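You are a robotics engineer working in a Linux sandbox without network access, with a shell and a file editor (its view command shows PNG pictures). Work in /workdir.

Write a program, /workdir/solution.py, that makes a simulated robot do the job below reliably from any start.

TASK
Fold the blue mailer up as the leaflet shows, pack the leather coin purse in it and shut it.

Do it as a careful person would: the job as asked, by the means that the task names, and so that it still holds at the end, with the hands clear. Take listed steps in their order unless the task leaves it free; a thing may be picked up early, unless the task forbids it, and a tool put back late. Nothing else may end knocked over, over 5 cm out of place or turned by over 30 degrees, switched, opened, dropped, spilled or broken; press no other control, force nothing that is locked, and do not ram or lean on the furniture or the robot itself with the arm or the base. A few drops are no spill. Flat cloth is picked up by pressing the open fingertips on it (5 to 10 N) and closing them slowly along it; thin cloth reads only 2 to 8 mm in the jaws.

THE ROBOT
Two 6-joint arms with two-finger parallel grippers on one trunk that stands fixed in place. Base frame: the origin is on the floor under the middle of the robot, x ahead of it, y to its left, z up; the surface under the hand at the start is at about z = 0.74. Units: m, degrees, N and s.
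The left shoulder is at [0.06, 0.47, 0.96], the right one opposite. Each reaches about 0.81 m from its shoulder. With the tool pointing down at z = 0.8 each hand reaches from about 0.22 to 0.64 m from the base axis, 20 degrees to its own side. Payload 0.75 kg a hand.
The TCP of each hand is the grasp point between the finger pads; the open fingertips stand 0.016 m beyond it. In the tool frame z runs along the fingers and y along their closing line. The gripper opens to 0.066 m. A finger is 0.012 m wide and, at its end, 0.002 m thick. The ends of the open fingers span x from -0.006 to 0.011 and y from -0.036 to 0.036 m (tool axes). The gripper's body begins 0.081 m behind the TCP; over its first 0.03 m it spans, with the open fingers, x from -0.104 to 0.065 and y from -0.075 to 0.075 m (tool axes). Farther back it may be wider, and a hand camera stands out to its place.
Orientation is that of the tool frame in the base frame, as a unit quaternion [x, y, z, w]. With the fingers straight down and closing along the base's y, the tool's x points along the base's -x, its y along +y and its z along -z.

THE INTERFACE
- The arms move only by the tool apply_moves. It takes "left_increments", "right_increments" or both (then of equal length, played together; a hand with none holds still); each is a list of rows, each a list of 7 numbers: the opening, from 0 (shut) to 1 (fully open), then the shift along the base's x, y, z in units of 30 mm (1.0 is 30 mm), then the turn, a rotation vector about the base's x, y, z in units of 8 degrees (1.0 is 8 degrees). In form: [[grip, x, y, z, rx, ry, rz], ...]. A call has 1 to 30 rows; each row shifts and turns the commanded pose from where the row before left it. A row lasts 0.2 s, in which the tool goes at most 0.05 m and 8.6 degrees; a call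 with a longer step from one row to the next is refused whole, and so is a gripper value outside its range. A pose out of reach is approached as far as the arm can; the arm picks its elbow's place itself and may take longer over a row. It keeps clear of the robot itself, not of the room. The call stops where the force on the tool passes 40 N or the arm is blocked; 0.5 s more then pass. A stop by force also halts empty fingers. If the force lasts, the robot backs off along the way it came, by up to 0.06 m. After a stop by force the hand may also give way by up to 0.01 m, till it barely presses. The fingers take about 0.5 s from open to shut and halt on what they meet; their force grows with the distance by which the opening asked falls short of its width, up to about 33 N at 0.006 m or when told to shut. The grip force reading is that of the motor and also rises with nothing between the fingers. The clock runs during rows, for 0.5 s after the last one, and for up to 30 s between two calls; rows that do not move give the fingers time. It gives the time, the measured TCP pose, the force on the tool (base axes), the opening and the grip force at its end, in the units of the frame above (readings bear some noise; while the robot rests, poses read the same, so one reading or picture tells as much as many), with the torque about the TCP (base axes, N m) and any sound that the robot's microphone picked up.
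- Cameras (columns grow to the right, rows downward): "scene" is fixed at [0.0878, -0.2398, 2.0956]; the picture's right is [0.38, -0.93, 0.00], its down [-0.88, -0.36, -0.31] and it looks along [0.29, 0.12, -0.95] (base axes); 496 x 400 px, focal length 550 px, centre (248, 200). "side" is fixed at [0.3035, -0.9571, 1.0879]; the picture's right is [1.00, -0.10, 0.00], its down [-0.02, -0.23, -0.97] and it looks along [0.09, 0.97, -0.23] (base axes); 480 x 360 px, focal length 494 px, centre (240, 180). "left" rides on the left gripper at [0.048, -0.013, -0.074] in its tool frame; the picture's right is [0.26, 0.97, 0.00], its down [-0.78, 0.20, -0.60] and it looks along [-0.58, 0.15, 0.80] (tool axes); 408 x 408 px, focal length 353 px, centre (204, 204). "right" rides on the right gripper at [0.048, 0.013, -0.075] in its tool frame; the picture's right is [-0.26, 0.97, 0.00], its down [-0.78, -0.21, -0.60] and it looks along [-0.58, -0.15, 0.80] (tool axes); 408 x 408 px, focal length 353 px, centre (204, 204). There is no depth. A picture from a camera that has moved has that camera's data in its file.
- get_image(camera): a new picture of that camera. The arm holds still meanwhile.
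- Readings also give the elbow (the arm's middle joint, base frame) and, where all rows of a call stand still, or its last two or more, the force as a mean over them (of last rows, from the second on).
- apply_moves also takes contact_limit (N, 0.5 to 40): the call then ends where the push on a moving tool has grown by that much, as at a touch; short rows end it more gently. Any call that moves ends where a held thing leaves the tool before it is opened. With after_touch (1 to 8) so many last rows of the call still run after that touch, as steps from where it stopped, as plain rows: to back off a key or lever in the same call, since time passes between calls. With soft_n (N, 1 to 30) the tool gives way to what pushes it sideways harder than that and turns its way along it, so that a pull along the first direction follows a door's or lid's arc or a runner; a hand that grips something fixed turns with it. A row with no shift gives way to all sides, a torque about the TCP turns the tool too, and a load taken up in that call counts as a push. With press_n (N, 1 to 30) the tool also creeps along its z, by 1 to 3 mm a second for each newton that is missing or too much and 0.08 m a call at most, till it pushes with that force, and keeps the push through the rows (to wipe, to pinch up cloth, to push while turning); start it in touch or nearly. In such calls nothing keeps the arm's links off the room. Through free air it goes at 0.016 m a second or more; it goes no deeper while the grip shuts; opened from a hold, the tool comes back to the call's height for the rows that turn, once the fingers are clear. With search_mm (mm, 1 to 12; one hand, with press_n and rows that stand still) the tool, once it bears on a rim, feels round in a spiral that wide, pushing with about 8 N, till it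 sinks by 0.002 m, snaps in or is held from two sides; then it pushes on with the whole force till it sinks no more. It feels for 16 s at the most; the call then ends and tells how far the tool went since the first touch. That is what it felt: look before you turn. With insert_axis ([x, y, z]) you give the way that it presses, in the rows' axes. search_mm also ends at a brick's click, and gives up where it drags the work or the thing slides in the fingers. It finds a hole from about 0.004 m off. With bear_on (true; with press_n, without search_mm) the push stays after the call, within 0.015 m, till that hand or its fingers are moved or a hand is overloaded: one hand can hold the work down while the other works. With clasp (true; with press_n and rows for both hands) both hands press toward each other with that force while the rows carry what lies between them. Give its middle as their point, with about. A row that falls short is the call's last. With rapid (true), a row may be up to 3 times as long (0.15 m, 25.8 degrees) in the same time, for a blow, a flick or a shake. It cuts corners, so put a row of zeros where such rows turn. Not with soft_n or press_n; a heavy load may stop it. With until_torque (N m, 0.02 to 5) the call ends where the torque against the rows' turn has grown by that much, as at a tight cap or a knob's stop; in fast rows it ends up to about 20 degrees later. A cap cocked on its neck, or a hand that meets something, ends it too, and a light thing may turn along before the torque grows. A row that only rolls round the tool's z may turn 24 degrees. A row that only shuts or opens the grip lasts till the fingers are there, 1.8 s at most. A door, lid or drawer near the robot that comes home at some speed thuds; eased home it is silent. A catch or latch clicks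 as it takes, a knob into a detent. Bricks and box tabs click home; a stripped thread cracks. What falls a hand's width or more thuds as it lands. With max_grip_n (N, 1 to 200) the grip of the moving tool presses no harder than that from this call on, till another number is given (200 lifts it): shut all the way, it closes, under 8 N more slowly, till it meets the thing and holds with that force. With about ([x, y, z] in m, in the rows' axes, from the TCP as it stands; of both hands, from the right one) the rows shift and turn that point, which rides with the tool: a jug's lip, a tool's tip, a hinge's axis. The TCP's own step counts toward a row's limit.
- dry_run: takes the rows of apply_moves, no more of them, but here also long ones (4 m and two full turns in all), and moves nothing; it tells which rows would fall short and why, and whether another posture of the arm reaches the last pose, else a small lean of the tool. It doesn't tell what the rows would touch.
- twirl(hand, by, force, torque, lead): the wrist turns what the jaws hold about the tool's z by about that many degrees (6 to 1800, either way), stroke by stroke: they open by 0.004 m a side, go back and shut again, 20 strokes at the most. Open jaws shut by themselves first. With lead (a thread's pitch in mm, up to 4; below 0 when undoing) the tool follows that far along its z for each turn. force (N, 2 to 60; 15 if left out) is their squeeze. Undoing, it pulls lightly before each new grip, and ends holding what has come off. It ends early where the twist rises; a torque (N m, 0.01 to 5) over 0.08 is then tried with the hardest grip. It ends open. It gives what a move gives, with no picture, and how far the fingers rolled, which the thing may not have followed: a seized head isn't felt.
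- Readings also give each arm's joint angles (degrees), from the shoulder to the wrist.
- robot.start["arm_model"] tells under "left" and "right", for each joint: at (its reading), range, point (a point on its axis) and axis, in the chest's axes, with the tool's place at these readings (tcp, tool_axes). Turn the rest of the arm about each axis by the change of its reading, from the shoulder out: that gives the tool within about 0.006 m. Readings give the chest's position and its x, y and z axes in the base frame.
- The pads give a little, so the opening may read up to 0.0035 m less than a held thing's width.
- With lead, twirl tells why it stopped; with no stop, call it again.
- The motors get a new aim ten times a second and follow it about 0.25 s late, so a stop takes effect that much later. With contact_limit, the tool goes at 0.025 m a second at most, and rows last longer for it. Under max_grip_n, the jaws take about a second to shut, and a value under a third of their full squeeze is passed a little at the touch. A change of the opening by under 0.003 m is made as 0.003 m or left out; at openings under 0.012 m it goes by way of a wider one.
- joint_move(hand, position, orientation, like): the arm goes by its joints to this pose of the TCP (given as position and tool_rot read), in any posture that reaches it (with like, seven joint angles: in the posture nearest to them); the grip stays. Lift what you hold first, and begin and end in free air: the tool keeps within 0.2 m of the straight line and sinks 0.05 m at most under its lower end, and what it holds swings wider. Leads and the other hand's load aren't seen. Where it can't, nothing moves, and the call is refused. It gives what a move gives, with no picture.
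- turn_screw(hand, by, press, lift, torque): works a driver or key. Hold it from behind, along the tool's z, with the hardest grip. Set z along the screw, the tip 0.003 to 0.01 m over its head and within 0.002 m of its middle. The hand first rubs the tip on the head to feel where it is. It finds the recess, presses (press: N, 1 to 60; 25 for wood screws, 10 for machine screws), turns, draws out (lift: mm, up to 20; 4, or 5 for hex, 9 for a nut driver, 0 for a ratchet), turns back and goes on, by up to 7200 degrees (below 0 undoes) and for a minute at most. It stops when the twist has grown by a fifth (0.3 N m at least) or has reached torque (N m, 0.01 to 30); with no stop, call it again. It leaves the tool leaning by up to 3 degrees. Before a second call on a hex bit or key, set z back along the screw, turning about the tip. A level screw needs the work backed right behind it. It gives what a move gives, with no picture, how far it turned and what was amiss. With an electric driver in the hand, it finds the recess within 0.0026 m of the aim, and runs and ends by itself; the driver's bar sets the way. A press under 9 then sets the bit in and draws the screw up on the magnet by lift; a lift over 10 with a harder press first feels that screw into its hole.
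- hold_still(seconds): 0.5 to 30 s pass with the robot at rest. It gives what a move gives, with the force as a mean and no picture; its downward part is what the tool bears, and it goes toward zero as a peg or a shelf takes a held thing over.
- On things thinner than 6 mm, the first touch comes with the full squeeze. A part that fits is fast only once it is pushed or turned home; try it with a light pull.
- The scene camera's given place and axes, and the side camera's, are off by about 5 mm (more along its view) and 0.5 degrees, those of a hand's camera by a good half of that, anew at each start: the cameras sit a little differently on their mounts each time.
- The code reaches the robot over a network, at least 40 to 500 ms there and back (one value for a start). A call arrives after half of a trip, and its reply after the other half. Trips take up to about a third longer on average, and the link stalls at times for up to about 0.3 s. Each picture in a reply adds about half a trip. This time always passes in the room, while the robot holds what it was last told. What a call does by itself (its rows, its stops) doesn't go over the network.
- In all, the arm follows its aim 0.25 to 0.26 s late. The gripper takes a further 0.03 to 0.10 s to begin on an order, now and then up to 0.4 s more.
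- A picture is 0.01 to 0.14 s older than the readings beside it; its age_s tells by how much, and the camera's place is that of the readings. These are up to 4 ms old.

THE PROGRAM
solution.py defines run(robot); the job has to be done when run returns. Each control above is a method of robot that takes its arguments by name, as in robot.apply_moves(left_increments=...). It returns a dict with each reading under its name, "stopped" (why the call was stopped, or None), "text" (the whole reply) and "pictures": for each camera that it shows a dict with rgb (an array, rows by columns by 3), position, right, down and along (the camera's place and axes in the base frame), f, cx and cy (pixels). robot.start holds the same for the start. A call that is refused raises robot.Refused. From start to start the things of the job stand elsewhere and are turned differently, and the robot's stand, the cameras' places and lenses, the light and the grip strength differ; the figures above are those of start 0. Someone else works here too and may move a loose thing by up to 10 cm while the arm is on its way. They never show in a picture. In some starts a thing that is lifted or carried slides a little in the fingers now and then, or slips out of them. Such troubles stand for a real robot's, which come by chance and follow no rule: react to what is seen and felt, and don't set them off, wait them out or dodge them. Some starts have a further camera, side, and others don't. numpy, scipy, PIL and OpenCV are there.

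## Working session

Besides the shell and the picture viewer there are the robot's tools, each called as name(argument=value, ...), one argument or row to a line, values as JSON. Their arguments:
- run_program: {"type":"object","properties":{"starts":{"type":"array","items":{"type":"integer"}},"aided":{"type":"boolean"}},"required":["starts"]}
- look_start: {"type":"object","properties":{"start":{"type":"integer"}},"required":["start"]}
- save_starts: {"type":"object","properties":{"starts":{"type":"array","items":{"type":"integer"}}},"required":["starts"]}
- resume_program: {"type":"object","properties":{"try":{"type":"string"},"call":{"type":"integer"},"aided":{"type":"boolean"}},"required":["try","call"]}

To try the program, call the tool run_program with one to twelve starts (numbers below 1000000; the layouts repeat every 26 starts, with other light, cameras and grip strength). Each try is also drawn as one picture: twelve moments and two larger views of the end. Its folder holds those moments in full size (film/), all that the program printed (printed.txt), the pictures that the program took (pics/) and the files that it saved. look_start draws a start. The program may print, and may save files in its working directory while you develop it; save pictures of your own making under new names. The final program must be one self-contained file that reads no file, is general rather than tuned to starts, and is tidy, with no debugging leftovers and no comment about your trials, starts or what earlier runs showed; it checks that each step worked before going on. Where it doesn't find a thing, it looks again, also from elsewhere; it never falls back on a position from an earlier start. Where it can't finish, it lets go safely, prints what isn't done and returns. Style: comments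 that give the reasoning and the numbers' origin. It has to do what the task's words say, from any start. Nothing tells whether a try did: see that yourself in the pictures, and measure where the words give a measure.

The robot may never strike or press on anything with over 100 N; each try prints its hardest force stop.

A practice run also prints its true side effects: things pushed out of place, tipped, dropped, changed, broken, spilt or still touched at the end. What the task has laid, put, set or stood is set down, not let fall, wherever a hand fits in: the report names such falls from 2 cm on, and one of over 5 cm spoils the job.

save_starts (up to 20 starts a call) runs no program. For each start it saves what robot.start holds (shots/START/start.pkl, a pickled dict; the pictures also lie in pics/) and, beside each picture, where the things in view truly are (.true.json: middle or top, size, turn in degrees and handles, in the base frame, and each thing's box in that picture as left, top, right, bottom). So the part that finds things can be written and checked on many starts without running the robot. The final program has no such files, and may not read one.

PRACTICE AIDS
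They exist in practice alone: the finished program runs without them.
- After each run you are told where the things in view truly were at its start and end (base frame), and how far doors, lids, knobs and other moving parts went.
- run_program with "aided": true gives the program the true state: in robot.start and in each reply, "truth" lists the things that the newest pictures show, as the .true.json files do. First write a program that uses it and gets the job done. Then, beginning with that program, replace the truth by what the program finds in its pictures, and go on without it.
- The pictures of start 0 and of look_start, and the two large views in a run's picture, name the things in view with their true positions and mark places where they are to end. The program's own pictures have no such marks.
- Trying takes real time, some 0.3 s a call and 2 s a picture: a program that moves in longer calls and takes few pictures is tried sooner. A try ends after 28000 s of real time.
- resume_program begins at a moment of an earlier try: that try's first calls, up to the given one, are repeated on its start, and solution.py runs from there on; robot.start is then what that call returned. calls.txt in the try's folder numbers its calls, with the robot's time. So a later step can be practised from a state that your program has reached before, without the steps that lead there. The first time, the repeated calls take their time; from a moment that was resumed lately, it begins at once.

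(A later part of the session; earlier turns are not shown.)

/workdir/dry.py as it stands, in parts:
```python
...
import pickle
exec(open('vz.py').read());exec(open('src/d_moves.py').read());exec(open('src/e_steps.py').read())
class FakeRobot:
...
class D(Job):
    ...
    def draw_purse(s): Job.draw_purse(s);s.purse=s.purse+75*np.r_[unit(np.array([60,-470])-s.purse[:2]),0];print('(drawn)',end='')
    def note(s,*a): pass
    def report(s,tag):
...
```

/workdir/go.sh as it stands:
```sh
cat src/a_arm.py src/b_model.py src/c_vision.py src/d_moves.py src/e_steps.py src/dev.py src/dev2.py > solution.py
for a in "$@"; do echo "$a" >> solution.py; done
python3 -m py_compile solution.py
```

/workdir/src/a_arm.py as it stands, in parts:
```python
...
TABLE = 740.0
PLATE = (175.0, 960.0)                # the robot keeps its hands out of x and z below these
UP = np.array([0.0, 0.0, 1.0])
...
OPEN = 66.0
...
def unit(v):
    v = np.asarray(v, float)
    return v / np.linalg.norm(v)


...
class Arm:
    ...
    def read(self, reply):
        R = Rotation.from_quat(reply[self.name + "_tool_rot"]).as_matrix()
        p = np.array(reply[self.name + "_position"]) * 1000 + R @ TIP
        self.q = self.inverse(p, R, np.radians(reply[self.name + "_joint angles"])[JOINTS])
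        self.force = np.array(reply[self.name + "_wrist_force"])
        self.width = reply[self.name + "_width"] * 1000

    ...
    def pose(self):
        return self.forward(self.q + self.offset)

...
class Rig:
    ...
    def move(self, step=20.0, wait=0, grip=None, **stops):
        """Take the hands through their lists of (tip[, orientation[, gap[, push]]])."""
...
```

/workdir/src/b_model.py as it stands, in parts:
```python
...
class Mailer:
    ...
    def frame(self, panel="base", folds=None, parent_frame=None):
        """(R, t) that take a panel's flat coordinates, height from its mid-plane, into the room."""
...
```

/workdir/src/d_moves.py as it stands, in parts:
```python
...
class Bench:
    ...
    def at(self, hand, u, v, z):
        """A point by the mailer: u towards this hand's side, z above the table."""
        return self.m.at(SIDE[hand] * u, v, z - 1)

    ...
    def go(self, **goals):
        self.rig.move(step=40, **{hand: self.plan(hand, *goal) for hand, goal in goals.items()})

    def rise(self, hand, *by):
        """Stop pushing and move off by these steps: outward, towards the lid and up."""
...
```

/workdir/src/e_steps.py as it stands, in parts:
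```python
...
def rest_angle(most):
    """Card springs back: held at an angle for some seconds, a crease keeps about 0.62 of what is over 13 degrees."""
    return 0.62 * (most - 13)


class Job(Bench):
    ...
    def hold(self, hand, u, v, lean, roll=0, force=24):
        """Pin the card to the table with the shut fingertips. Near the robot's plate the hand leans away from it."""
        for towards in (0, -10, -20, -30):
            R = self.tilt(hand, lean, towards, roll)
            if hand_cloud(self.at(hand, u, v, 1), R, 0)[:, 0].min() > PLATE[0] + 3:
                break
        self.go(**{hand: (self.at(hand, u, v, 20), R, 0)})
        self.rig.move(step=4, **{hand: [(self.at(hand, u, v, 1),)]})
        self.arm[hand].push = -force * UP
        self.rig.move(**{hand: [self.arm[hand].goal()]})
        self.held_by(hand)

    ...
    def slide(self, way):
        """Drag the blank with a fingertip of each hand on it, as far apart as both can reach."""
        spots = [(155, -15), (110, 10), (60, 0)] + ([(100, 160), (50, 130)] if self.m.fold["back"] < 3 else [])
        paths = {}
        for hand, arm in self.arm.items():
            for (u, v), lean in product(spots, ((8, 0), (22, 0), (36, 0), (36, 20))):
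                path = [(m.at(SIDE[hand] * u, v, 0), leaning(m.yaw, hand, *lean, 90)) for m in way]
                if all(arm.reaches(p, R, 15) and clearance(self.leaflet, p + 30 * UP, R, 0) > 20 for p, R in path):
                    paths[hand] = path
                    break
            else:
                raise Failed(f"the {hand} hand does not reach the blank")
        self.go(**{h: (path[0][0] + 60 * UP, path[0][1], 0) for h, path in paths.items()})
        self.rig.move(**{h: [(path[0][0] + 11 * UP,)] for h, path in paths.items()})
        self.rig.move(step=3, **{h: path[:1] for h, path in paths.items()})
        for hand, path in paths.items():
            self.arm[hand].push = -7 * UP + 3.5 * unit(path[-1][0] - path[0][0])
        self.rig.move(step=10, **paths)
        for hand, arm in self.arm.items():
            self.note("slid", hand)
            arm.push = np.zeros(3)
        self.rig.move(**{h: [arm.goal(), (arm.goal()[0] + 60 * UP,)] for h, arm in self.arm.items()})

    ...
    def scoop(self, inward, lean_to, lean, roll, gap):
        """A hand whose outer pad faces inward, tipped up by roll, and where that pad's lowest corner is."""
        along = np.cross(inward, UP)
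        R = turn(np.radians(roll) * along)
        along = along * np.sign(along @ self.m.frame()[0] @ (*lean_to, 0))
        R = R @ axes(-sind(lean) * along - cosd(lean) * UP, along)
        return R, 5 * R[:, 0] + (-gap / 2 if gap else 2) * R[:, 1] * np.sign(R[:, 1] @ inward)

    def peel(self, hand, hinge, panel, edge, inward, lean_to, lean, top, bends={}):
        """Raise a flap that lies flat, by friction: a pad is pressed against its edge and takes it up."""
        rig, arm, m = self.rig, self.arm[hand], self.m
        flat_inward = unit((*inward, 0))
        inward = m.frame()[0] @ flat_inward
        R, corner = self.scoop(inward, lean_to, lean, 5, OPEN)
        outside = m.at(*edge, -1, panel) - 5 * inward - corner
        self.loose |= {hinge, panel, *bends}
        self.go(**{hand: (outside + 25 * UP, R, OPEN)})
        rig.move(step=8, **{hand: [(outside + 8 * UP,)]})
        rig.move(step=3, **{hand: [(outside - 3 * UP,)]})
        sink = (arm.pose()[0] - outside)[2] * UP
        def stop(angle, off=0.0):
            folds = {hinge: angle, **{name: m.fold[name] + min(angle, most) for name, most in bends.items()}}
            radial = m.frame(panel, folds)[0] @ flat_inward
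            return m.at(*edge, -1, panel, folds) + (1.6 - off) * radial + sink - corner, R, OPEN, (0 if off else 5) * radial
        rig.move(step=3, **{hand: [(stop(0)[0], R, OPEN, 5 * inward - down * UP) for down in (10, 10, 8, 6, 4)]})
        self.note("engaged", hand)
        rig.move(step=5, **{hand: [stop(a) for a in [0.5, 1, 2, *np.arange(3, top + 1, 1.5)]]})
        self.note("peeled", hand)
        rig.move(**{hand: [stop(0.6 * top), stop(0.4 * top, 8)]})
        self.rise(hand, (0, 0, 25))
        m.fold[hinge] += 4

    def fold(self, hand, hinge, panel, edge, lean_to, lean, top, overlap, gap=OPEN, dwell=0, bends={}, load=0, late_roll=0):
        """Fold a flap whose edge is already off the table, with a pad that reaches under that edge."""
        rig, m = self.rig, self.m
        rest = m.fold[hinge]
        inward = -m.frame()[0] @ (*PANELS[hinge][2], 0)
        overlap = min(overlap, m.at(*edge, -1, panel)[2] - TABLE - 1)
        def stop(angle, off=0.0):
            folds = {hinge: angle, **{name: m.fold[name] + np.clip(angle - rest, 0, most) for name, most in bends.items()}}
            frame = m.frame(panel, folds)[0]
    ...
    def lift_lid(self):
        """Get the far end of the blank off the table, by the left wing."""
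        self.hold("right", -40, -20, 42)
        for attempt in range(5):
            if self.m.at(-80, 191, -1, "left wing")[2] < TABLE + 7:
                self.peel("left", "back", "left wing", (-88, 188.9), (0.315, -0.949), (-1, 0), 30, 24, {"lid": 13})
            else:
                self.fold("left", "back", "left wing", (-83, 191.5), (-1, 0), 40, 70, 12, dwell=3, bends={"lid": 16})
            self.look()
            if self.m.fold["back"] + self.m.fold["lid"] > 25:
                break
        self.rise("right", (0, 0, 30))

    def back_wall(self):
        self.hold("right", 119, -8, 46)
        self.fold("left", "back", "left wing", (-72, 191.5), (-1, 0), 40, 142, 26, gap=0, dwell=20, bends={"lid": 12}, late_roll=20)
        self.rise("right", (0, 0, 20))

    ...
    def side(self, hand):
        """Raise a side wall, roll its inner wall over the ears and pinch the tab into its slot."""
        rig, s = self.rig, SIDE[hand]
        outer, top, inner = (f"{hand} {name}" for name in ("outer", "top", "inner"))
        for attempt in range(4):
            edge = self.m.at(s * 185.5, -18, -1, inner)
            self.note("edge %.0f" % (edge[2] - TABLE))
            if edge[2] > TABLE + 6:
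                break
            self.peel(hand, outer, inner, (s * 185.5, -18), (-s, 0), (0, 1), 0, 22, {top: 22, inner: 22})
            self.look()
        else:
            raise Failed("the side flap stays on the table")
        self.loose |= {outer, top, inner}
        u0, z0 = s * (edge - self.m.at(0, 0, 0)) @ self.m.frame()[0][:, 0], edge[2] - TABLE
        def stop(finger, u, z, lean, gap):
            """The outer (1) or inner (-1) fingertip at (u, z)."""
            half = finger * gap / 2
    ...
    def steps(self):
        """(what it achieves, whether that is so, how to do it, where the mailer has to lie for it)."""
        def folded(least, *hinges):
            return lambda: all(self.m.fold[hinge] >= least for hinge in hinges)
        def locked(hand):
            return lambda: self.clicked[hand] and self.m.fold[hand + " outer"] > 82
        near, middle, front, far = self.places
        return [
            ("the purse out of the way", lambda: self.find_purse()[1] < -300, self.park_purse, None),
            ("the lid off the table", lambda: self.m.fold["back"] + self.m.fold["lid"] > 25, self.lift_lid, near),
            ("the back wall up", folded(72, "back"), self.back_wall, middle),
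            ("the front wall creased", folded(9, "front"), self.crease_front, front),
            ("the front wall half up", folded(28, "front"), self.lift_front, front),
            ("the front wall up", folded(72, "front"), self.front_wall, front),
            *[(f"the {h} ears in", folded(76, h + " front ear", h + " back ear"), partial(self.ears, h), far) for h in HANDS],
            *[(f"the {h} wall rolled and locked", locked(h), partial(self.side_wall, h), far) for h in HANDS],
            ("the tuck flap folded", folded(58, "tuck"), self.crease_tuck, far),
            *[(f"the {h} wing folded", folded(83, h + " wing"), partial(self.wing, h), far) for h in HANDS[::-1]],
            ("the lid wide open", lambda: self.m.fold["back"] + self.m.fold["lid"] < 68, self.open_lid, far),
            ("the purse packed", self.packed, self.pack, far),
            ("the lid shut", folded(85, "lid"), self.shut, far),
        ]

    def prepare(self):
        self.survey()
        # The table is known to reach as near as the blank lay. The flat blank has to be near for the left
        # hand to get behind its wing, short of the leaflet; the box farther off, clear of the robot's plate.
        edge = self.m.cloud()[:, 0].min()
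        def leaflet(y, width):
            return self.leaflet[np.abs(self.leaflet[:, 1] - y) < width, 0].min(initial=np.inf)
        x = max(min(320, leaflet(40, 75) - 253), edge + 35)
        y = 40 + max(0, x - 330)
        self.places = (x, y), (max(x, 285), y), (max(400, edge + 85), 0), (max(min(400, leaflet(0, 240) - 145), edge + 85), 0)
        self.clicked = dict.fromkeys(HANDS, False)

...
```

```bash
cd /workdir && python3 - <<'E'
import re
s=open('src/e_steps.py').read()
a=s.index('    def peel(self'); b=s.index('    def fold(self')
s=s[:a]+'''    def peel(self, hand, hinge, panel, edge, inward, lean_to, lean, top, bends):
        """Raise a flap that lies flat, by friction: a pad is pressed against its edge with 5 N and takes it up.
        Once the flap is steep, the push eases and the pad slides 9 mm down behind it."""
        rig, arm, m = self.rig, self.arm[hand], self.m
        rest, flat_inward = m.fold[hinge], unit((*inward, 0))
        inward = m.frame()[0] @ flat_inward
        R, corner = self.scoop(inward, lean_to, lean, 5, OPEN)
        deeper, height = R[:, 2] / -R[2, 2], max(0, m.at(*edge, -1, panel)[2] - TABLE)
        outside = m.at(*edge, -1, panel) - 5 * inward - corner
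        self.loose |= {hinge, panel, *bends}
        self.go(**{hand: (outside + 25 * UP, R, OPEN)})
        rig.move(step=8, **{hand: [(outside + 8 * UP,)]})
        rig.move(step=3, **{hand: [(outside + min(height, 9) * deeper - 3 * UP,)]})
        sink = (arm.pose()[0] - outside)[2] + min(height, 9)
        def stop(angle, ease=0.0, off=0.0):
            folds = {hinge: angle, **{name: m.fold[name] + np.clip(angle - rest, 0, most) for name, most in bends.items()}}
            radial = (1 - ease) * m.frame(panel, folds)[0] @ flat_inward
            tip = m.at(*edge, -1, panel, folds) + 1.6 * radial + (ease - off) * inward + max(min(height, 9), 9 * ease) * deeper
            return tip + sink * UP - corner, R, OPEN, (0 if off else 5) * radial
        def eased(angle):
            return np.interp(angle - rest, (22, 42), (0, 1))
        rig.move(step=3, **{hand: [(stop(rest)[0], R, OPEN, 5 * inward - (height < 6) * down * UP) for down in (10, 10, 8, 6, 4)]})
        self.note("engaged", hand)
        angles = rest + np.r_[0.5, 1, 2, 3:24:1.5, 24:90:3]
        rig.move(step=8, wait=10 * (top > 40), **{hand: [stop(a, eased(a)) for a in (*angles[angles < top], top)]})
        self.note("peeled", hand)
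        rig.move(**{hand: [stop(a * top, eased(top), off) for a, off in ((0.8, 0), (0.6, 0), (0.45, 8))]})
        self.rise(hand, (0, 0, 25))
        m.fold[hinge] = rest_angle(top)

'''+s[b:]
a=s.index('        self.hold("right", -40, -20, 42)'); b=s.index('    def back_wall')
s=s[:a]+'''        self.hold("right", -40, -6, 42)
        self.peel("left", "back", "left wing", (-88, 188.9), (0.315, -0.949), (-1, 0), 30, 62, {"lid": 13})
        self.rise("right", (0, 0, 30))

'''+s[b:]
s=s.replace('min() > PLATE[0] + 3','min() > PLATE[0]')
s=s.replace('self.peel(hand, outer, inner, (s * 185.5, -18), (-s, 0), (0, 1), 0, 22, {top: 22, inner: 22})','self.peel(hand, outer, inner, (s * 185.5, -18), (-s, 0), (0, 1), 0, self.m.fold[outer] + 22, {top: 22, inner: 22})')
s=s.replace('(max(400, edge + 85), 0), (max(min(400','(max(410, edge + 85), 0), (max(min(400')
s=s.replace('self.m.fold["back"] + self.m.fold["lid"] > 25, self.lift_lid','self.m.fold["back"] + self.m.fold["lid"] > 20, self.lift_lid')
open('src/e_steps.py','w').write(s)
s=open('src/a_arm.py').read()
s=s.replace('PLATE = (175.0, 960.0) ','PLATE = (188.0, 960.0) ')
open('src/a_arm.py','w').write(s)
E
sed -i 's/def note(s,\*a): pass/def note(s,*a): pass\n    def packed(s): return True/' dry.py; timeout 500 python3 t5.py 8 3 24 2>&1 | cut -c1-600
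```

```text
8 [257.  40. 285.  40. 410.   0. 355.   0.] [slide: lleaf11] [lift: hh11 rplate3] FAILED the left hand does not reach the blank
(drawn)(drawn)3 [367.  77. 367.  77. 417.   0. 417.   0.] [lift: hh11] [back: lw583] [pack: rw589]
24 [302.  40. 302.  40. 410.   0. 385.   0.] [lift: hh11] [earsr: rleaf10] [open: rleaf8]
```

```bash
cd /workdir && sed -i 's/spots = \[(155, -15), (110, 10), (60, 0)\]/spots = [(155, -15), (150, 30), (110, 10), (60, 0)]/' src/e_steps.py && timeout 500 python3 t5.py 8 2>&1 | cut -c1-600; sh go.sh
```

```text
8 [257.  40. 285.  40. 410.   0. 355.   0.] [lift: hh11 rplate3] [back: lleaf-3] [crease: lleaf10] [earsl: lleaf11 lplate-2] [earsr: rplate-2] [shut: rq46 171]
```

run_program(
  starts=[8,3,21,12],
  aided=true,
)

```text
start 8: the program ran to its end; ended at 421 s after 190 calls; force stops 0; side effects: none; picture: runs/059_start8/film.png
truly, at the start (base frame, m): blue mailer middle [0.266, 0.067, 0.741], turned -118.0 degrees; leather coin purse middle [0.379, -0.189, 0.752], turned 18.0 degrees; blue mailer inside top [0.269, 0.065, 0.742], turned -118.0 degrees; blue mailer left back ear middle [0.38, 0.127, 0.741], turned to 0.0 degrees (shut 90.0, open 0.0); blue mailer left wall top middle [0.33, 0.189, 0.741], turned to -0.0 degrees (shut 90.0, open 0.0); blue mailer left inner wall middle [0.342, 0.212, 0.741], turned to 0.0 degrees (shut 90.0, open 0.0); blue mailer left outer wall middle [0.317, 0.165, 0.741], turned to -0.0 degrees (shut 90.0, open 0.0); blue mailer left lid wing middle [0.443, 0.081, 0.741], turned to 0.0 degrees (shut 90.0, open 0.0); blue mailer left front ear middle [0.25, 0.195, 0.741], turned to -0.0 degrees (shut 90.0, open 0.0); blue mailer back wall middle [0.332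, 0.032, 0.741], turned to -0.0 degrees (shut 90.0, open 0.0); blue mailer lid middle [0.398, -0.002, 0.741], turned to -0.0 degrees (shut 90.0, open 0.0); blue mailer front wall middle [0.2, 0.101, 0.741], turned to 0.0 degrees (shut 90.0, open 0.0); blue mailer right lid wing middle [0.355, -0.086, 0.741], turned to 0.0 degrees (shut 90.0, open 0.0); blue mailer tuck flap middle [0.46, -0.035, 0.741], turned to -0.0 degrees (shut 90.0, open 0.0); blue mailer right back ear middle [0.282, -0.061, 0.741], turned to 0.0 degrees (shut 90.0, open 0.0); mailer leaflet middle [0.638, -0.001, 0.873], turned -79.0 degrees
truly, at the end (base frame, m): blue mailer middle [0.266, 0.03, 0.741], turned -92.0 degrees; leather coin purse middle [0.495, -0.343, 0.752], turned 90.0 degrees; blue mailer inside top [0.27, 0.029, 0.742], turned -92.0 degrees; blue mailer left inner wall middle [0.273, 0.193, 0.741], turned to 0.1 degrees (shut 90.0, open 0.0); blue mailer right inner wall middle [0.259, -0.134, 0.742], turned to -0.0 degrees (shut 90.0, open 0.0); blue mailer right wall top middle [0.26, -0.108, 0.741], turned to 0.6 degrees (shut 90.0, open 0.0); blue mailer left wall top middle [0.272, 0.167, 0.741], turned to -0.1 degrees (shut 90.0, open 0.0); blue mailer right back ear middle [0.334, -0.08, 0.748], turned to 0.0 degrees (shut 90.0, open 0.0); blue mailer right outer wall middle [0.261, -0.081, 0.741], turned to 0.0 degrees (shut 90.0, open 0.0); blue mailer left outer wall middle [0.271, 0.141, 0.741], turned to 0.0 degrees (shut 90.0, open 0.0); blue mailer left back ear middle [0.343, 0.133, 0.748], turned to 0.0 degrees (shut 90.0, open 0.0); blue mailer right lid wing middle [0.407, -0.071, 0.771], turned to -0.0 degrees (shut 90.0, open 0.0); blue mailer left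 front ear middle [0.197, 0.139, 0.741], turned to 0.0 degrees (shut 90.0, open 0.0); blue mailer left lid wing middle [0.415, 0.118, 0.772], turned to 1.4 degrees (shut 90.0, open 0.0); blue mailer right front ear middle [0.188, -0.073, 0.741], turned to 0.2 degrees (shut 90.0, open 0.0); blue mailer back wall middle [0.34, 0.026, 0.749], turned to 18.6 degrees (shut 90.0, open 0.0)
truly, parts that move: blue mailer left back ear turns from 90 (shut) to 0 (open) degrees: 0 at the start, 0 to 0 on the way, 0 at the end; blue mailer left wall top turns from 90 (shut) to 0 (open) degrees: -0 at the start, -0.1 to -0 on the way, -0.1 at the end; blue mailer left inner wall turns from 90 (shut) to 0 (open) degrees: 0 at the start, 0 to 0.1 on the way, 0.1 at the end; blue mailer left outer wall turns from 90 (shut) to 0 (open) degrees: -0 at the start, -0 to -0 on the way, 0 at the end; blue mailer left lid wing turns from 90 (shut) to 0 (open) degrees: 0 at the start, 0 to 5.1 on the way, 1.4 at the end; blue mailer left front ear turns from 90 (shut) to 0 (open) degrees: -0 at the start, -0 to -0 on the way, 0 at the end; blue mailer back wall turns from 90 (shut) to 0 (open) degrees: -0 at the start, -0 to 61.9 on the way, 18.6 at the end; blue mailer lid turns from 90 (shut) to 0 (open) degrees: -0 at the start, -3.3 to 12.3 on the way, -2 at the end

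start 3: the program ran to its end; ended at 443 s after 230 calls; force stops 0; side effects: none; picture: runs/059_start3/film.png
truly, at the start (base frame, m): blue mailer middle [0.441, 0.15, 0.741], turned -82.0 degrees; leather coin purse middle [0.605, -0.085, 0.752], turned -3.0 degrees; blue mailer inside top [0.445, 0.151, 0.742], turned -82.0 degrees; blue mailer left front ear middle [0.353, 0.245, 0.741], turned to -0.0 degrees (shut 90.0, open 0.0); blue mailer left outer wall middle [0.425, 0.26, 0.741], turned to -0.0 degrees (shut 90.0, open 0.0); blue mailer front wall middle [0.368, 0.14, 0.741], turned to 0.0 degrees (shut 90.0, open 0.0); blue mailer left wall top middle [0.421, 0.287, 0.741], turned to -0.0 degrees (shut 90.0, open 0.0); blue mailer left inner wall middle [0.418, 0.312, 0.741], turned to 0.0 degrees (shut 90.0, open 0.0); blue mailer left back ear middle [0.499, 0.266, 0.741], turned to 0.0 degrees (shut 90.0, open 0.0); blue mailer back wall middle [0.516, 0.161, 0.741], turned to -0.0 degrees (shut 90.0, open 0.0); blue mailer right front ear middle [0.384, 0.035, 0.741], turned to -0.0 degrees (shut 90.0, open 0.0); blue mailer right outer wall middle [0.458, 0.041, 0.741], turned to -0.0 degrees (shut 90.0, open 0.0); blue mailer left lid wing middle [0.576, 0.266, 0.741], turned to 0.0 degrees (shut 90.0, open 0.0); blue mailer right wall top middle [0.462, 0.014, 0.741], turned to 0.0 degrees (shut 90.0, open 0.0); blue mailer lid middle [0.589, 0.172, 0.741], turned to -0.0 degrees (shut 90.0, open 0.0); blue mailer right back ear middle [0.53, 0.056, 0.741], turned to 0.0 degrees (shut 90.0, open 0.0)
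truly, at the end (base frame, m): blue mailer middle [0.353, 0.016, 0.741], turned -90.0 degrees; leather coin purse middle [0.496, -0.348, 0.752], turned -91.0 degrees; blue mailer inside top [0.357, 0.016, 0.743], turned -90.0 degrees; blue mailer right inner wall middle [0.354, -0.147, 0.742], turned to 0.1 degrees (shut 90.0, open 0.0); blue mailer right back ear middle [0.426, -0.089, 0.75], turned to 0.0 degrees (shut 90.0, open 0.0); blue mailer right wall top middle [0.354, -0.121, 0.741], turned to 0.7 degrees (shut 90.0, open 0.0); blue mailer right lid wing middle [0.497, -0.077, 0.778], turned to 0.0 degrees (shut 90.0, open 0.0); blue mailer right outer wall middle [0.354, -0.095, 0.741], turned to -0.0 degrees (shut 90.0, open 0.0); blue mailer left inner wall middle [0.352, 0.18, 0.741], turned to 0.1 degrees (shut 90.0, open 0.0); blue mailer right front ear middle [0.28, -0.09, 0.741], turned to 0.0 degrees (shut 90.0, open 0.0); blue mailer left wall top middle [0.352, 0.154, 0.741], turned to -0.0 degrees (shut 90.0, open 0.0); blue mailer left back ear middle [0.424, 0.123, 0.75], turned to 0.0 degrees (shut 90.0, open 0.0); blue mailer lid middle [0.495, 0.017, 0.778], turned to -0.8 degrees (shut 90.0, open 0.0); blue mailer back wall middle [0.426, 0.017, 0.75], turned to 22.5 degrees (shut 90.0, open 0.0); blue mailer left lid wing middle [0.495, 0.111, 0.781], turned to 8.1 degrees (shut 90.0, open 0.0); blue mailer left outer wall middle [0.352, 0.127, 0.741], turned to 0.0 degrees (shut 90.0, open 0.0)
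truly, parts that move: blue mailer left front ear turns from 90 (shut) to 0 (open) degrees: -0 at the start, -0 to -0 on the way, 0 at the end; blue mailer left outer wall turns from 90 (shut) to 0 (open) degrees: -0 at the start, -0 to -0 on the way, 0 at the end; blue mailer front wall turns from 90 (shut) to 0 (open) degrees: 0 at the start, 0 to 0 on the way, 0 at the end; blue mailer left wall top turns from 90 (shut) to 0 (open) degrees: -0 at the start, -0.1 to -0 on the way, -0 at the end; blue mailer left inner wall turns from 90 (shut) to 0 (open) degrees: 0 at the start, 0 to 0.1 on the way, 0.1 at the end; blue mailer left back ear turns from 90 (shut) to 0 (open) degrees: 0 at the start, 0 to 0 on the way, 0 at the end; blue mailer back wall turns from 90 (shut) to 0 (open) degrees: -0 at the start, -0 to 61.2 on the way, 22.5 at the end; blue mailer right front ear turns from 90 (shut) to 0 (open) degrees: -0 at the start, -0 to -0 on the way, 0 at the end
While getting the back wall up: the left hand could not reach
While getting the back wall up: the left hand could not reach

start 21: the program ran to its end; ended at 450 s after 198 calls; force stops 0; side effects: none; picture: runs/059_start21/film.png
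truly, at the start (base frame, m): blue mailer middle [0.407, 0.065, 0.741], turned -110.0 degrees; leather coin purse middle [0.43, -0.26, 0.752], turned -58.0 degrees; blue mailer inside top [0.411, 0.064, 0.742], turned -110.0 degrees; blue mailer front wall middle [0.336, 0.091, 0.741], turned to 0.0 degrees (shut 90.0, open 0.0); blue mailer left front ear middle [0.374, 0.19, 0.741], turned to -0.0 degrees (shut 90.0, open 0.0); blue mailer right front ear middle [0.302, -0.01, 0.741], turned to -0.0 degrees (shut 90.0, open 0.0); blue mailer left outer wall middle [0.444, 0.17, 0.741], turned to -0.0 degrees (shut 90.0, open 0.0); blue mailer right outer wall middle [0.369, -0.039, 0.741], turned to -0.0 degrees (shut 90.0, open 0.0); blue mailer left wall top middle [0.453, 0.195, 0.741], turned to -0.0 degrees (shut 90.0, open 0.0); blue mailer back wall middle [0.477, 0.04, 0.741], turned to -0.0 degrees (shut 90.0, open 0.0); blue mailer right inner wall middle [0.351, -0.088, 0.741], turned to 0.0 degrees (shut 90.0, open 0.0); blue mailer right wall top middle [0.36, -0.064, 0.741], turned to -0.0 degrees (shut 90.0, open 0.0); blue mailer left inner wall middle [0.462, 0.219, 0.741], turned to 0.0 degrees (shut 90.0, open 0.0); blue mailer left back ear middle [0.512, 0.14, 0.741], turned to 0.0 degrees (shut 90.0, open 0.0); blue mailer right back ear middle [0.44, -0.059, 0.741], turned to 0.0 degrees (shut 90.0, open 0.0); blue mailer right lid wing middle [0.516, -0.074, 0.741], turned to 0.0 degrees (shut 90.0, open 0.0)
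truly, at the end (base frame, m): blue mailer middle [0.318, 0.04, 0.741], turned -90.0 degrees; leather coin purse middle [0.501, -0.336, 0.752], turned -90.0 degrees; blue mailer inside top [0.322, 0.04, 0.742], turned -90.0 degrees; blue mailer right inner wall middle [0.318, -0.124, 0.742], turned to 0.1 degrees (shut 90.0, open 0.0); blue mailer left inner wall middle [0.318, 0.203, 0.741], turned to 0.1 degrees (shut 90.0, open 0.0); blue mailer right wall top middle [0.318, -0.098, 0.741], turned to 0.6 degrees (shut 90.0, open 0.0); blue mailer left wall top middle [0.318, 0.177, 0.741], turned to -0.1 degrees (shut 90.0, open 0.0); blue mailer right outer wall middle [0.318, -0.072, 0.741], turned to -0.0 degrees (shut 90.0, open 0.0); blue mailer left outer wall middle [0.318, 0.151, 0.741], turned to 0.0 degrees (shut 90.0, open 0.0); blue mailer right front ear middle [0.245, -0.067, 0.741], turned to 0.0 degrees (shut 90.0, open 0.0); blue mailer left front ear middle [0.245, 0.146, 0.741], turned to 0.0 degrees (shut 90.0, open 0.0); blue mailer right back ear middle [0.391, -0.067, 0.744], turned to 0.0 degrees (shut 90.0, open 0.0); blue mailer left back ear middle [0.392, 0.146, 0.744], turned to 0.0 degrees (shut 90.0, open 0.0); blue mailer right lid wing middle [0.465, -0.055, 0.765], turned to 0.0 degrees (shut 90.0, open 0.0); blue mailer left lid wing middle [0.465, 0.134, 0.765], turned to 1.3 degrees (shut 90.0, open 0.0); blue mailer front wall middle [0.244, 0.04, 0.741], turned to 0.0 degrees (shut 90.0, open 0.0)
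truly, parts that move: blue mailer front wall turns from 90 (shut) to 0 (open) degrees: 0 at the start, 0 to 0 on the way, 0 at the end; blue mailer left front ear turns from 90 (shut) to 0 (open) degrees: -0 at the start, -0 to -0 on the way, 0 at the end; blue mailer right front ear turns from 90 (shut) to 0 (open) degrees: -0 at the start, -0 to -0 on the way, 0 at the end; blue mailer left outer wall turns from 90 (shut) to 0 (open) degrees: -0 at the start, -0 to -0 on the way, 0 at the end; blue mailer right outer wall turns from 90 (shut) to 0 (open) degrees: -0 at the start, -0.1 to -0 on the way, -0 at the end; blue mailer left wall top turns from 90 (shut) to 0 (open) degrees: -0 at the start, -0.1 to -0 on the way, -0.1 at the end; blue mailer back wall turns from 90 (shut) to 0 (open) degrees: -0 at the start, -0 to 40.1 on the way, 7.1 at the end; blue mailer right inner wall turns from 90 (shut) to 0 (open) degrees: 0 at the start, 0 to 0.1 on the way, 0.1 at the end
While getting the back wall up: the left hand could not reach

start 12: the program ran to its end; ended at 361 s after 221 calls; force stops 0; side effects: none; picture: runs/059_start12/film.png
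truly, at the start (base frame, m): blue mailer middle [0.422, 0.101, 0.741], turned -62.0 degrees; leather coin purse middle [0.433, -0.148, 0.752], turned -172.0 degrees; blue mailer inside top [0.425, 0.103, 0.742], turned -62.0 degrees; blue mailer left wall top middle [0.357, 0.223, 0.741], turned to -0.0 degrees (shut 90.0, open 0.0); blue mailer left outer wall middle [0.37, 0.199, 0.741], turned to -0.0 degrees (shut 90.0, open 0.0); blue mailer left inner wall middle [0.345, 0.245, 0.741], turned to 0.0 degrees (shut 90.0, open 0.0); blue mailer left back ear middle [0.437, 0.229, 0.741], turned to 0.0 degrees (shut 90.0, open 0.0); blue mailer left front ear middle [0.307, 0.16, 0.741], turned to -0.0 degrees (shut 90.0, open 0.0); blue mailer back wall middle [0.488, 0.136, 0.741], turned to -0.0 degrees (shut 90.0, open 0.0); blue mailer left lid wing middle [0.51, 0.255, 0.741], turned to 0.0 degrees (shut 90.0, open 0.0); blue mailer front wall middle [0.356, 0.066, 0.741], turned to 0.0 degrees (shut 90.0, open 0.0); blue mailer right front ear middle [0.406, -0.027, 0.741], turned to -0.0 degrees (shut 90.0, open 0.0); blue mailer lid middle [0.553, 0.171, 0.741], turned to -0.0 degrees (shut 90.0, open 0.0); blue mailer right outer wall middle [0.474, 0.003, 0.741], turned to -0.0 degrees (shut 90.0, open 0.0); blue mailer right wall top middle [0.486, -0.021, 0.741], turned to -0.0 degrees (shut 90.0, open 0.0); blue mailer right back ear middle [0.536, 0.042, 0.741], turned to 0.0 degrees (shut 90.0, open 0.0)
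truly, at the end (base frame, m): blue mailer middle [0.422, 0.101, 0.741], turned -62.0 degrees; leather coin purse middle [0.433, -0.148, 0.752], turned -172.0 degrees; blue mailer inside top [0.425, 0.103, 0.742], turned -62.0 degrees; blue mailer left lid wing middle [0.51, 0.255, 0.741], turned to 0.0 degrees (shut 90.0, open 0.0); blue mailer left back ear middle [0.437, 0.229, 0.741], turned to 0.0 degrees (shut 90.0, open 0.0); blue mailer left inner wall middle [0.345, 0.245, 0.741], turned to 0.0 degrees (shut 90.0, open 0.0); blue mailer left wall top middle [0.357, 0.223, 0.741], turned to -0.0 degrees (shut 90.0, open 0.0); blue mailer left outer wall middle [0.37, 0.199, 0.741], turned to -0.0 degrees (shut 90.0, open 0.0); blue mailer lid middle [0.553, 0.171, 0.741], turned to -0.0 degrees (shut 90.0, open 0.0); blue mailer tuck flap middle [0.615, 0.203, 0.741], turned to -0.0 degrees (shut 90.0, open 0.0); blue mailer back wall middle [0.488, 0.136, 0.741], turned to -0.0 degrees (shut 90.0, open 0.0); blue mailer left front ear middle [0.307, 0.16, 0.741], turned to -0.0 degrees (shut 90.0, open 0.0); blue mailer front wall middle [0.356, 0.066, 0.741], turned to 0.0 degrees (shut 90.0, open 0.0); blue mailer right lid wing middle [0.599, 0.088, 0.741], turned to 0.0 degrees (shut 90.0, open 0.0); blue mailer right back ear middle [0.536, 0.042, 0.741], turned to 0.0 degrees (shut 90.0, open 0.0); blue mailer right inner wall middle [0.498, -0.043, 0.741], turned to 0.0 degrees (shut 90.0, open 0.0)
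truly, parts that move: blue mailer left wall top turns from 90 (shut) to 0 (open) degrees: -0 at the start, -0 to -0 on the way, -0 at the end; blue mailer left outer wall turns from 90 (shut) to 0 (open) degrees: -0 at the start, -0 to -0 on the way, -0 at the end; blue mailer left inner wall turns from 90 (shut) to 0 (open) degrees: 0 at the start, 0 to 0 on the way, 0 at the end; blue mailer left back ear turns from 90 (shut) to 0 (open) degrees: 0 at the start, 0 to 0 on the way, 0 at the end; blue mailer left front ear turns from 90 (shut) to 0 (open) degrees: -0 at the start, -0 to -0 on the way, -0 at the end; blue mailer back wall turns from 90 (shut) to 0 (open) degrees: -0 at the start, -0 to -0 on the way, -0 at the end; blue mailer left lid wing turns from 90 (shut) to 0 (open) degrees: 0 at the start, 0 to 0 on the way, 0 at the end; blue mailer front wall turns from 90 (shut) to 0 (open) degrees: 0 at the start, 0 to 0 on the way, 0 at the end
While getting the purse out of the way: the purse could not be gripped
While getting the purse out of the way: the purse could not be gripped
While getting the purse out of the way: the purse could not be gripped
While getting the purse out of the way: the purse could not be gripped
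```

```bash
cd /workdir && for r in 8 3 21; do echo == $r; sed -n '/===== 1/,$p' runs/059_start$r/out.txt | cut -c1-170 | head -34; done; echo == 12; sed -n 1,22p runs/059_start12/out.txt | cut -c1-150
```

```text
== 8
76 ===== 1 the lid off the table t=133
80 slid l at [-121.   -29.4    1.4] err [ 1.1 -1.1  0.4] F [ 1. 13. -0.] w0.0  | 275 42 -91.7 
80 slid r at [ 39.3 205.5   1.2] err [0.8 2.1 0.2] F [20. -8. 11.] w0.0  | 275 42 -91.7 
85 look [0.1 0.3 0.1]  |  0.2s
88 hold r at [-42.5  -5.7   4. ] err [-2.5  0.3  3. ] F [ 3. -0. 30.] w0.0  | 275 44 -91.8 
90 look [-0.4  0.5  0. ]  |  0.3s
94 engaged l at [-74.2 158.6   3.6] err [-1.1  0.8  0. ] F [ 5. 15. -8.] w66.1  | 275 44 -91.8 
96 peeled l at [-67.1  68.  125.3] err [ 1.   0.2 -0.2] F [ 7.  9. -3.] w65.7 back=4 | 275 44 -91.8 
103 look [0.2 0.2 0.1]  | back=4 2.2s
106 hold r at [-42.7  -6.6   4.2] err [-2.7 -0.6  3.2] F [-5.  1. 23.] w0.0 back=4 | 275 44 -91.8 
108 look [-0.5  0.2  0. ]  | back=4 0.3s
112 engaged l at [-69.8 159.5   4.9] err [-1.6  1.1  1. ] F [ 2. 13. -6.] w66.1 back=4 | 275 43 -91.9 
114 peeled l at [-68.9  71.4 126.3] err [-0.8  2.7  1.7] F [ 7. 12. -3.] w66.1 back=62 LW=5 lid=11 | 275 43 -92.0 
121 look [0.2 0.1 0.1]  | back=28? 3.4s
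121 ===== 2 the back wall up t=214
124 hold r at [115.6  -8.9   4.7] err [-3.4 -0.9  3.7] F [-1.  2. 30.] w0.0 back=28 | 273 39 -91.8 
126 look [-0.4  0.5  0.1]  | back=28 0.3s
128 under l at [-68.9 190.8  44.6] err [-0.7  2.   1.3] F [ -7. -13.   7.] w0.0 back=18 | 273 39 -91.8 
130 folded l at [-68.5 -43.7  61.7] err [-0.3  0.2 -0.4] F [2. 3. 5.] w0.0 back=21 lid=-2? | 273 39 -91.8 
131 folded l at [-68.5 -43.7  61.7] err [-0.3  0.2 -0.4] F [2. 3. 5.] w0.0 back=21 lid=-2? | 273 39 -91.8 
138 look [0.1 0.  0.1]  | back=22 1.7s
141 hold r at [116.4  -9.6   4.7] err [-2.6 -1.6  3.7] F [ 3. -4. 31.] w0.0 back=22 | 273 37 -92.1 
143 look [-0.3  0.3  0.2]  | back=22 0.2s
145 under l at [-67.5 197.4  28.7] err [0.7 0.8 3.2] F [ -6. -18.   8.] w0.0 back=12 lid=-3 | 272 37 -92.0 
147 folded l at [-68.1 -42.3  64. ] err [ 0.1  0.2 -0.7] F [2. 4. 5.] w0.0 back=20 | 273 37 -92.1 
148 folded l at [-68.1 -42.3  64. ] err [ 0.1  0.2 -0.7] F [2. 4. 5.] w0.0 back=20 | 273 37 -92.1 
155 look [ 0.2 -0.   0.1]  | back=20 lid=-2? 1.4s
158 hold r at [116.3  -8.5   4.4] err [-2.7 -0.5  3.4] F [ 4. -4. 33.] w0.0 back=20 lid=-2 | 272 36 -92.2 
160 look [-0.3  0.5  0.1]  | back=20 lid=-2 0.3s
162 under l at [-68.3 199.1  24.9] err [-0.1  1.6  1.9] F [ -8. -18.   8.] w0.0 back=10 lid=-3 | 272 36 -92.2 
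164 folded l at [-69.1 -42.3  64.7] err [-0.9 -0.2 -0.8] F [2. 4. 5.] w0.0 back=19 lid=-2? | 272 36 -92.2 
165 folded l at [-69.1 -42.3  64.7] err [-0.9 -0.2 -0.8] F [2. 4. 5.] w0.0 back=19 lid=-2? | 272 36 -92.2 
172 look [ 0.4 -0.   0. ]  | back=20 2.0s
175 hold r at [114.7  -6.3   4.7] err [-4.3  1.7  3.7] F [ 3. -1. 32.] w0.0 back=20 lid=-2 | 271 34 -92.5 
== 3
87 ===== 1 the lid off the table t=146
91 slid l at [-86.9 -80.7   2.9] err [ 3.8 -3.   1.9] F [-5. -4. -1.] w0.0  | 377 76 -91.0 
91 slid r at [ 217.1 -127.     2.9] err [ 1.6 -1.   1.9] F [-8. 12.  0.] w0.0  | 377 76 -91.0 
96 look [-0.1  0.4 -0. ]  |  0.4s
99 hold r at [-41.8  -5.2   4.3] err [-1.8  0.8  3.3] F [-11.   9.  20.] w0.0  | 378 78 -91.2 
101 look [ 0.1  0.6 -0.1]  |  0.3s
105 engaged l at [-75.9 158.6   4.1] err [-2.9  0.9 -0.3] F [ 3. 22. -6.] w66.0  | 378 78 -91.2 
107 peeled l at [-68.8  68.7 126.6] err [-0.7  0.1  1.1] F [ 6. 13. -4.] w66.0 back=4 | 377 78 -91.2 
114 look [-0.1  0.5 -0.1]  | back=4 3.9s
117 hold r at [-41.2  -5.2   4.3] err [-1.2  0.8  3.3] F [ 3. -4. 20.] w0.0 back=4 | 374 73 -91.0 
119 look [-0.   0.6 -0.2]  | back=4 0.3s
123 engaged l at [-68.9 161.3  10.8] err [-0.6  2.9  6.4] F [ 5. 23. -6.] w66.0 back=5 lid=-2 | 374 73 -91.0 
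125 peeled l at [-67.5  69.9 125.6] err [0.6 0.  0.8] F [ 6. 12. -2.] w66.0 back=8 LW=8 lid=-2 | 374 73 -91.0 
132 look [-0.2  0.6 -0.1]  | back=9 LW=8 3.9s
135 hold r at [-41.9  -4.    4.5] err [-1.9  2.   3.5] F [ 4. -4. 23.] w0.0 back=9 LW=8 | 373 71 -90.9 
137 look [ 0.   0.4 -0.1]  | back=9 LW=8 0.2s
141 engaged l at [-69.5 159.5  13.7] err [-1.5  2.2  2.7] F [ 3. 21. -6.] w66.0 back=10 LW=8 | 373 71 -91.0 
143 peeled l at [-69.7  72.7 121.3] err [-1.6  2.7  1.1] F [ 6. 12. -3.] w66.0 back=61 LW=9 lid=11 | 373 71 -91.0 
150 look [-0.3  0.5 -0.2]  | back=27? LW=8 2.8s
150 ===== 2 the back wall up t=265
153 hold r at [116.4  -7.    5.5] err [-2.6  1.   4.5] F [-2.  1. 28.] w0.0 back=27 LW=8 | 369 67 -90.8 
155 look [ 0.   0.3 -0.1]  | back=27 LW=8 0.3s
157 under l at [-67.4 189.4  40.9] err [ 1.  -0.4 -0.4] F [ -6. -17.   4.] w0.0 back=16 LW=8 lid=-2 | 369 66 -90.8 
159 folded l at [-69.4 -42.4  62.7] err [-1.1  0.9 -0.6] F [1. 4. 4.] w0.0 back=21 LW=8? | 369 66 -90.8 
160 folded l at [-69.4 -42.4  62.7] err [-1.1  0.9 -0.6] F [1. 4. 4.] w0.0 back=21 LW=8? | 369 66 -90.8 
167 look [-0.4  0.3 -0.1] LFE+3 | back=21? LW=8 2.2s
170 hold r at [116.9  -5.6   5.5] err [-2.1  2.4  4.5] F [-1.  2. 28.] w0.0 back=22 LW=8? | 372 65 -89.2 
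173 look [-0.1  0.4 -0.1] LFE+3 | back=22 LW=8? 0.3s
175 TEXT ['left hand out of reach, approached as far as the arm can: row 7 (row 7: joint 2 at its end (1 is at the shoulder); short by 0.006 m and 0.0 degrees)']
175 MISHAP the left hand could not reach 
185 look [-0.2  0.9 -0.1] LFE+3 | back=24 LW=8 4.1s
189 slid l at [-217.7   -1.7    1.9] err [-1.3  1.7  0.9] F [10.  7. -0.] w0.0 back=24? LW=8 | 370 71 -89.9 
189 slid r at [92.3 -7.   2.6] err [-1.2  2.9  1.6] F [14. -7. 12.] w0.0 back=24? LW=8 | 370 71 -89.9 
194 look [-0.1  0.5 -0.1] LFE+3 | back=25? LW=8 0.4s
== 21
73 ===== 1 the lid off the table t=134
77 slid l at [ -93.  -144.1    2.1] err [-2.8 -0.5  1.1] F [-1. 12.  2.] w0.0  | 338 46 -94.9 
77 slid r at [205.  -36.2   2.3] err [ 4.4 -0.1  1.3] F [-6.  3.  3.] w0.0  | 338 46 -94.9 
82 look [ 0.5  0.3 -0. ]  |  0.3s
85 hold r at [-43.1  -5.8   3.9] err [-3.1  0.2  2.9] F [-5.  4. 21.] w0.0  | 339 48 -94.8 
87 look [ 0.5  0.7 -0.2]  |  0.3s
91 engaged l at [-74.3 156.8   4.4] err [-1.3 -1.  -0.4] F [ 0. 10. -5.] w65.9  | 338 48 -94.8 
93 peeled l at [-68.   69.2 124.8] err [ 0.1  0.1 -0.7] F [ 6. 12. -4.] w65.5 back=5 | 338 48 -94.9 
100 look [0.8 0.1 0.1]  | back=6 3.9s
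103 hold r at [-42.9  -5.6   3.9] err [-2.9  0.4  2.9] F [-4.  1. 22.] w0.0 back=6 | 336 46 -94.8 
105 look [ 0.7  0.6 -0.1]  | back=6 0.3s
109 engaged l at [-68.  163.1  11.5] err [-0.1  4.9  6.8] F [ 4. 25. -6.] w65.9 back=6 | 336 46 -94.8 
111 peeled l at [-69.5  75.5 123.9] err [-1.5  3.7  2. ] F [ 4. 13. -3.] w65.9 back=40 LW=2 lid=38 | 336 46 -94.8 
118 look [ 0.9 -0.1  0.1]  | back=17? lid=17 4.3s
118 ===== 2 the back wall up t=226
121 hold r at [115.7  -7.3   4.4] err [-3.3  0.7  3.4] F [ 2. -1. 28.] w0.0 back=16 lid=17 | 333 42 -94.5 
123 look [0.8 0.4 0. ]  | back=16 lid=17 0.2s
125 under l at [-69.4 190.3  41.6] err [-1.2  1.6  0.8] F [ -8. -21.   5.] w0.0 back=7 lid=11 | 333 42 -94.5 
127 folded l at [-68.3 -50.5  43.6] err [-0.1 -0.8 -0.7] F [1. 3. 6.] w0.0 back=12 lid=13? | 333 42 -94.5 
128 folded l at [-68.3 -50.5  43.6] err [-0.1 -0.8 -0.7] F [1. 3. 6.] w0.0 back=12 lid=13? | 333 42 -94.5 
135 look [0.7 0.  0. ]  | back=13? lid=12? 4.4s
138 hold r at [115.7  -7.2   4.5] err [-3.3  0.8  3.5] F [-0. -1. 29.] w0.0 back=13 lid=13 | 333 38 -93.4 
141 look [ 0.7  0.5 -0. ]  | back=13 lid=13 0.3s
143 under l at [-69.2 196.9  29.2] err [-1.   1.9  1.1] F [ -6. -11.   5.] w0.0 back=3 lid=9 | 334 38 -93.4 
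145 folded l at [-67.8 -49.7  48.3] err [ 0.4 -1.1 -0.9] F [1. 2. 5.] w0.0 back=9 lid=12? | 333 38 -93.5 
146 folded l at [-67.8 -49.7  48.3] err [ 0.4 -1.1 -0.9] F [1. 2. 5.] w0.0 back=9 lid=12? | 333 38 -93.5 
153 look [0.7 0.1 0. ]  | back=9? lid=14? 2.3s
156 hold r at [115.4  -7.9   4.4] err [-3.6  0.1  3.4] F [ 3. -3. 28.] w0.0 back=9 lid=13 | 332 36 -93.5 
159 look [ 0.7  0.6 -0. ]  | back=9 lid=13 0.3s
161 TEXT ['left hand out of reach, approached as far as the arm can: row 8 (row 8: joint 2 at its end (1 is at the shoulder); short by 0.005 m and 0.0 degrees)']
161 MISHAP the left hand could not reach 
171 look [0.9 0.2 0.1]  | back=9 lid=14 4.0s
175 slid l at [-202.6  -26.     2.1] err [-2.5 -0.3  1.1] F [ 8.  8. -1.] w0.0 back=11? lid=14? | 321 38 -90.1 
175 slid r at [108.3  -5.4   2.2] err [-1.1  1.3  1.2] F [14. -5. 15.] w0.0 back=11? lid=14? | 321 38 -90.1 
== 12
48 gauged 20 [1.9 1.6 1.3 2.  1.2 1.6 2.  2.  1.9 2.  1.3 1.1 1.9 1.4 1.6 1.8 1.4 1.8 1.4 2.2] 
49 places [320  40 320  40 410   0 400   0] [ 1.3  0.3  0.1 -3.9  0.6  1.2 -3.3 -0.3  3.6] [ 0.5  0.8 -0.7 -1.9  1.9 -1.8 -2.1  1.7  1.7]
53 gauge -0.08312874292471406 [-5.8  1.2  0. ]
53 look [0.6 0.3 0.1]  |  0.3s
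53 ===== 0 the purse out of the way t=95
54 purse scene [ 425. -146. -172.] 0.51 
56 purse right [ 429. -153. -172.] 0.84 
57 purse scene [ 426. -146. -172.] 0.83 
58 purse right [ 428. -153. -172.] 0.84 
60 purse right [ 425. -147. -172.] 0.57 
61 purse scene [ 424. -145. -172.] 0.24 
63 purse right [ 428. -154. -172.] 0.84 
65 purse right [ 426. -147. -172.] 0.56 
66 purse scene [ 424. -145. -172.] 0.23 
68 purse right [ 428. -153. -172.] 0.83 
70 purse right [ 426. -147. -172.] 0.56 
71 purse scene [ 424. -145. -172.] 0.27 
73 purse right [ 428. -154. -172.] 0.83 
75 purse right [ 425. -147. -172.] 0.56 
76 purse scene [ 424. -144. -171.] 0.25 
78 purse right [ 429. -153. -172.] 0.84 
80 purse right [ 426. -147. -172.] 0.56 
```

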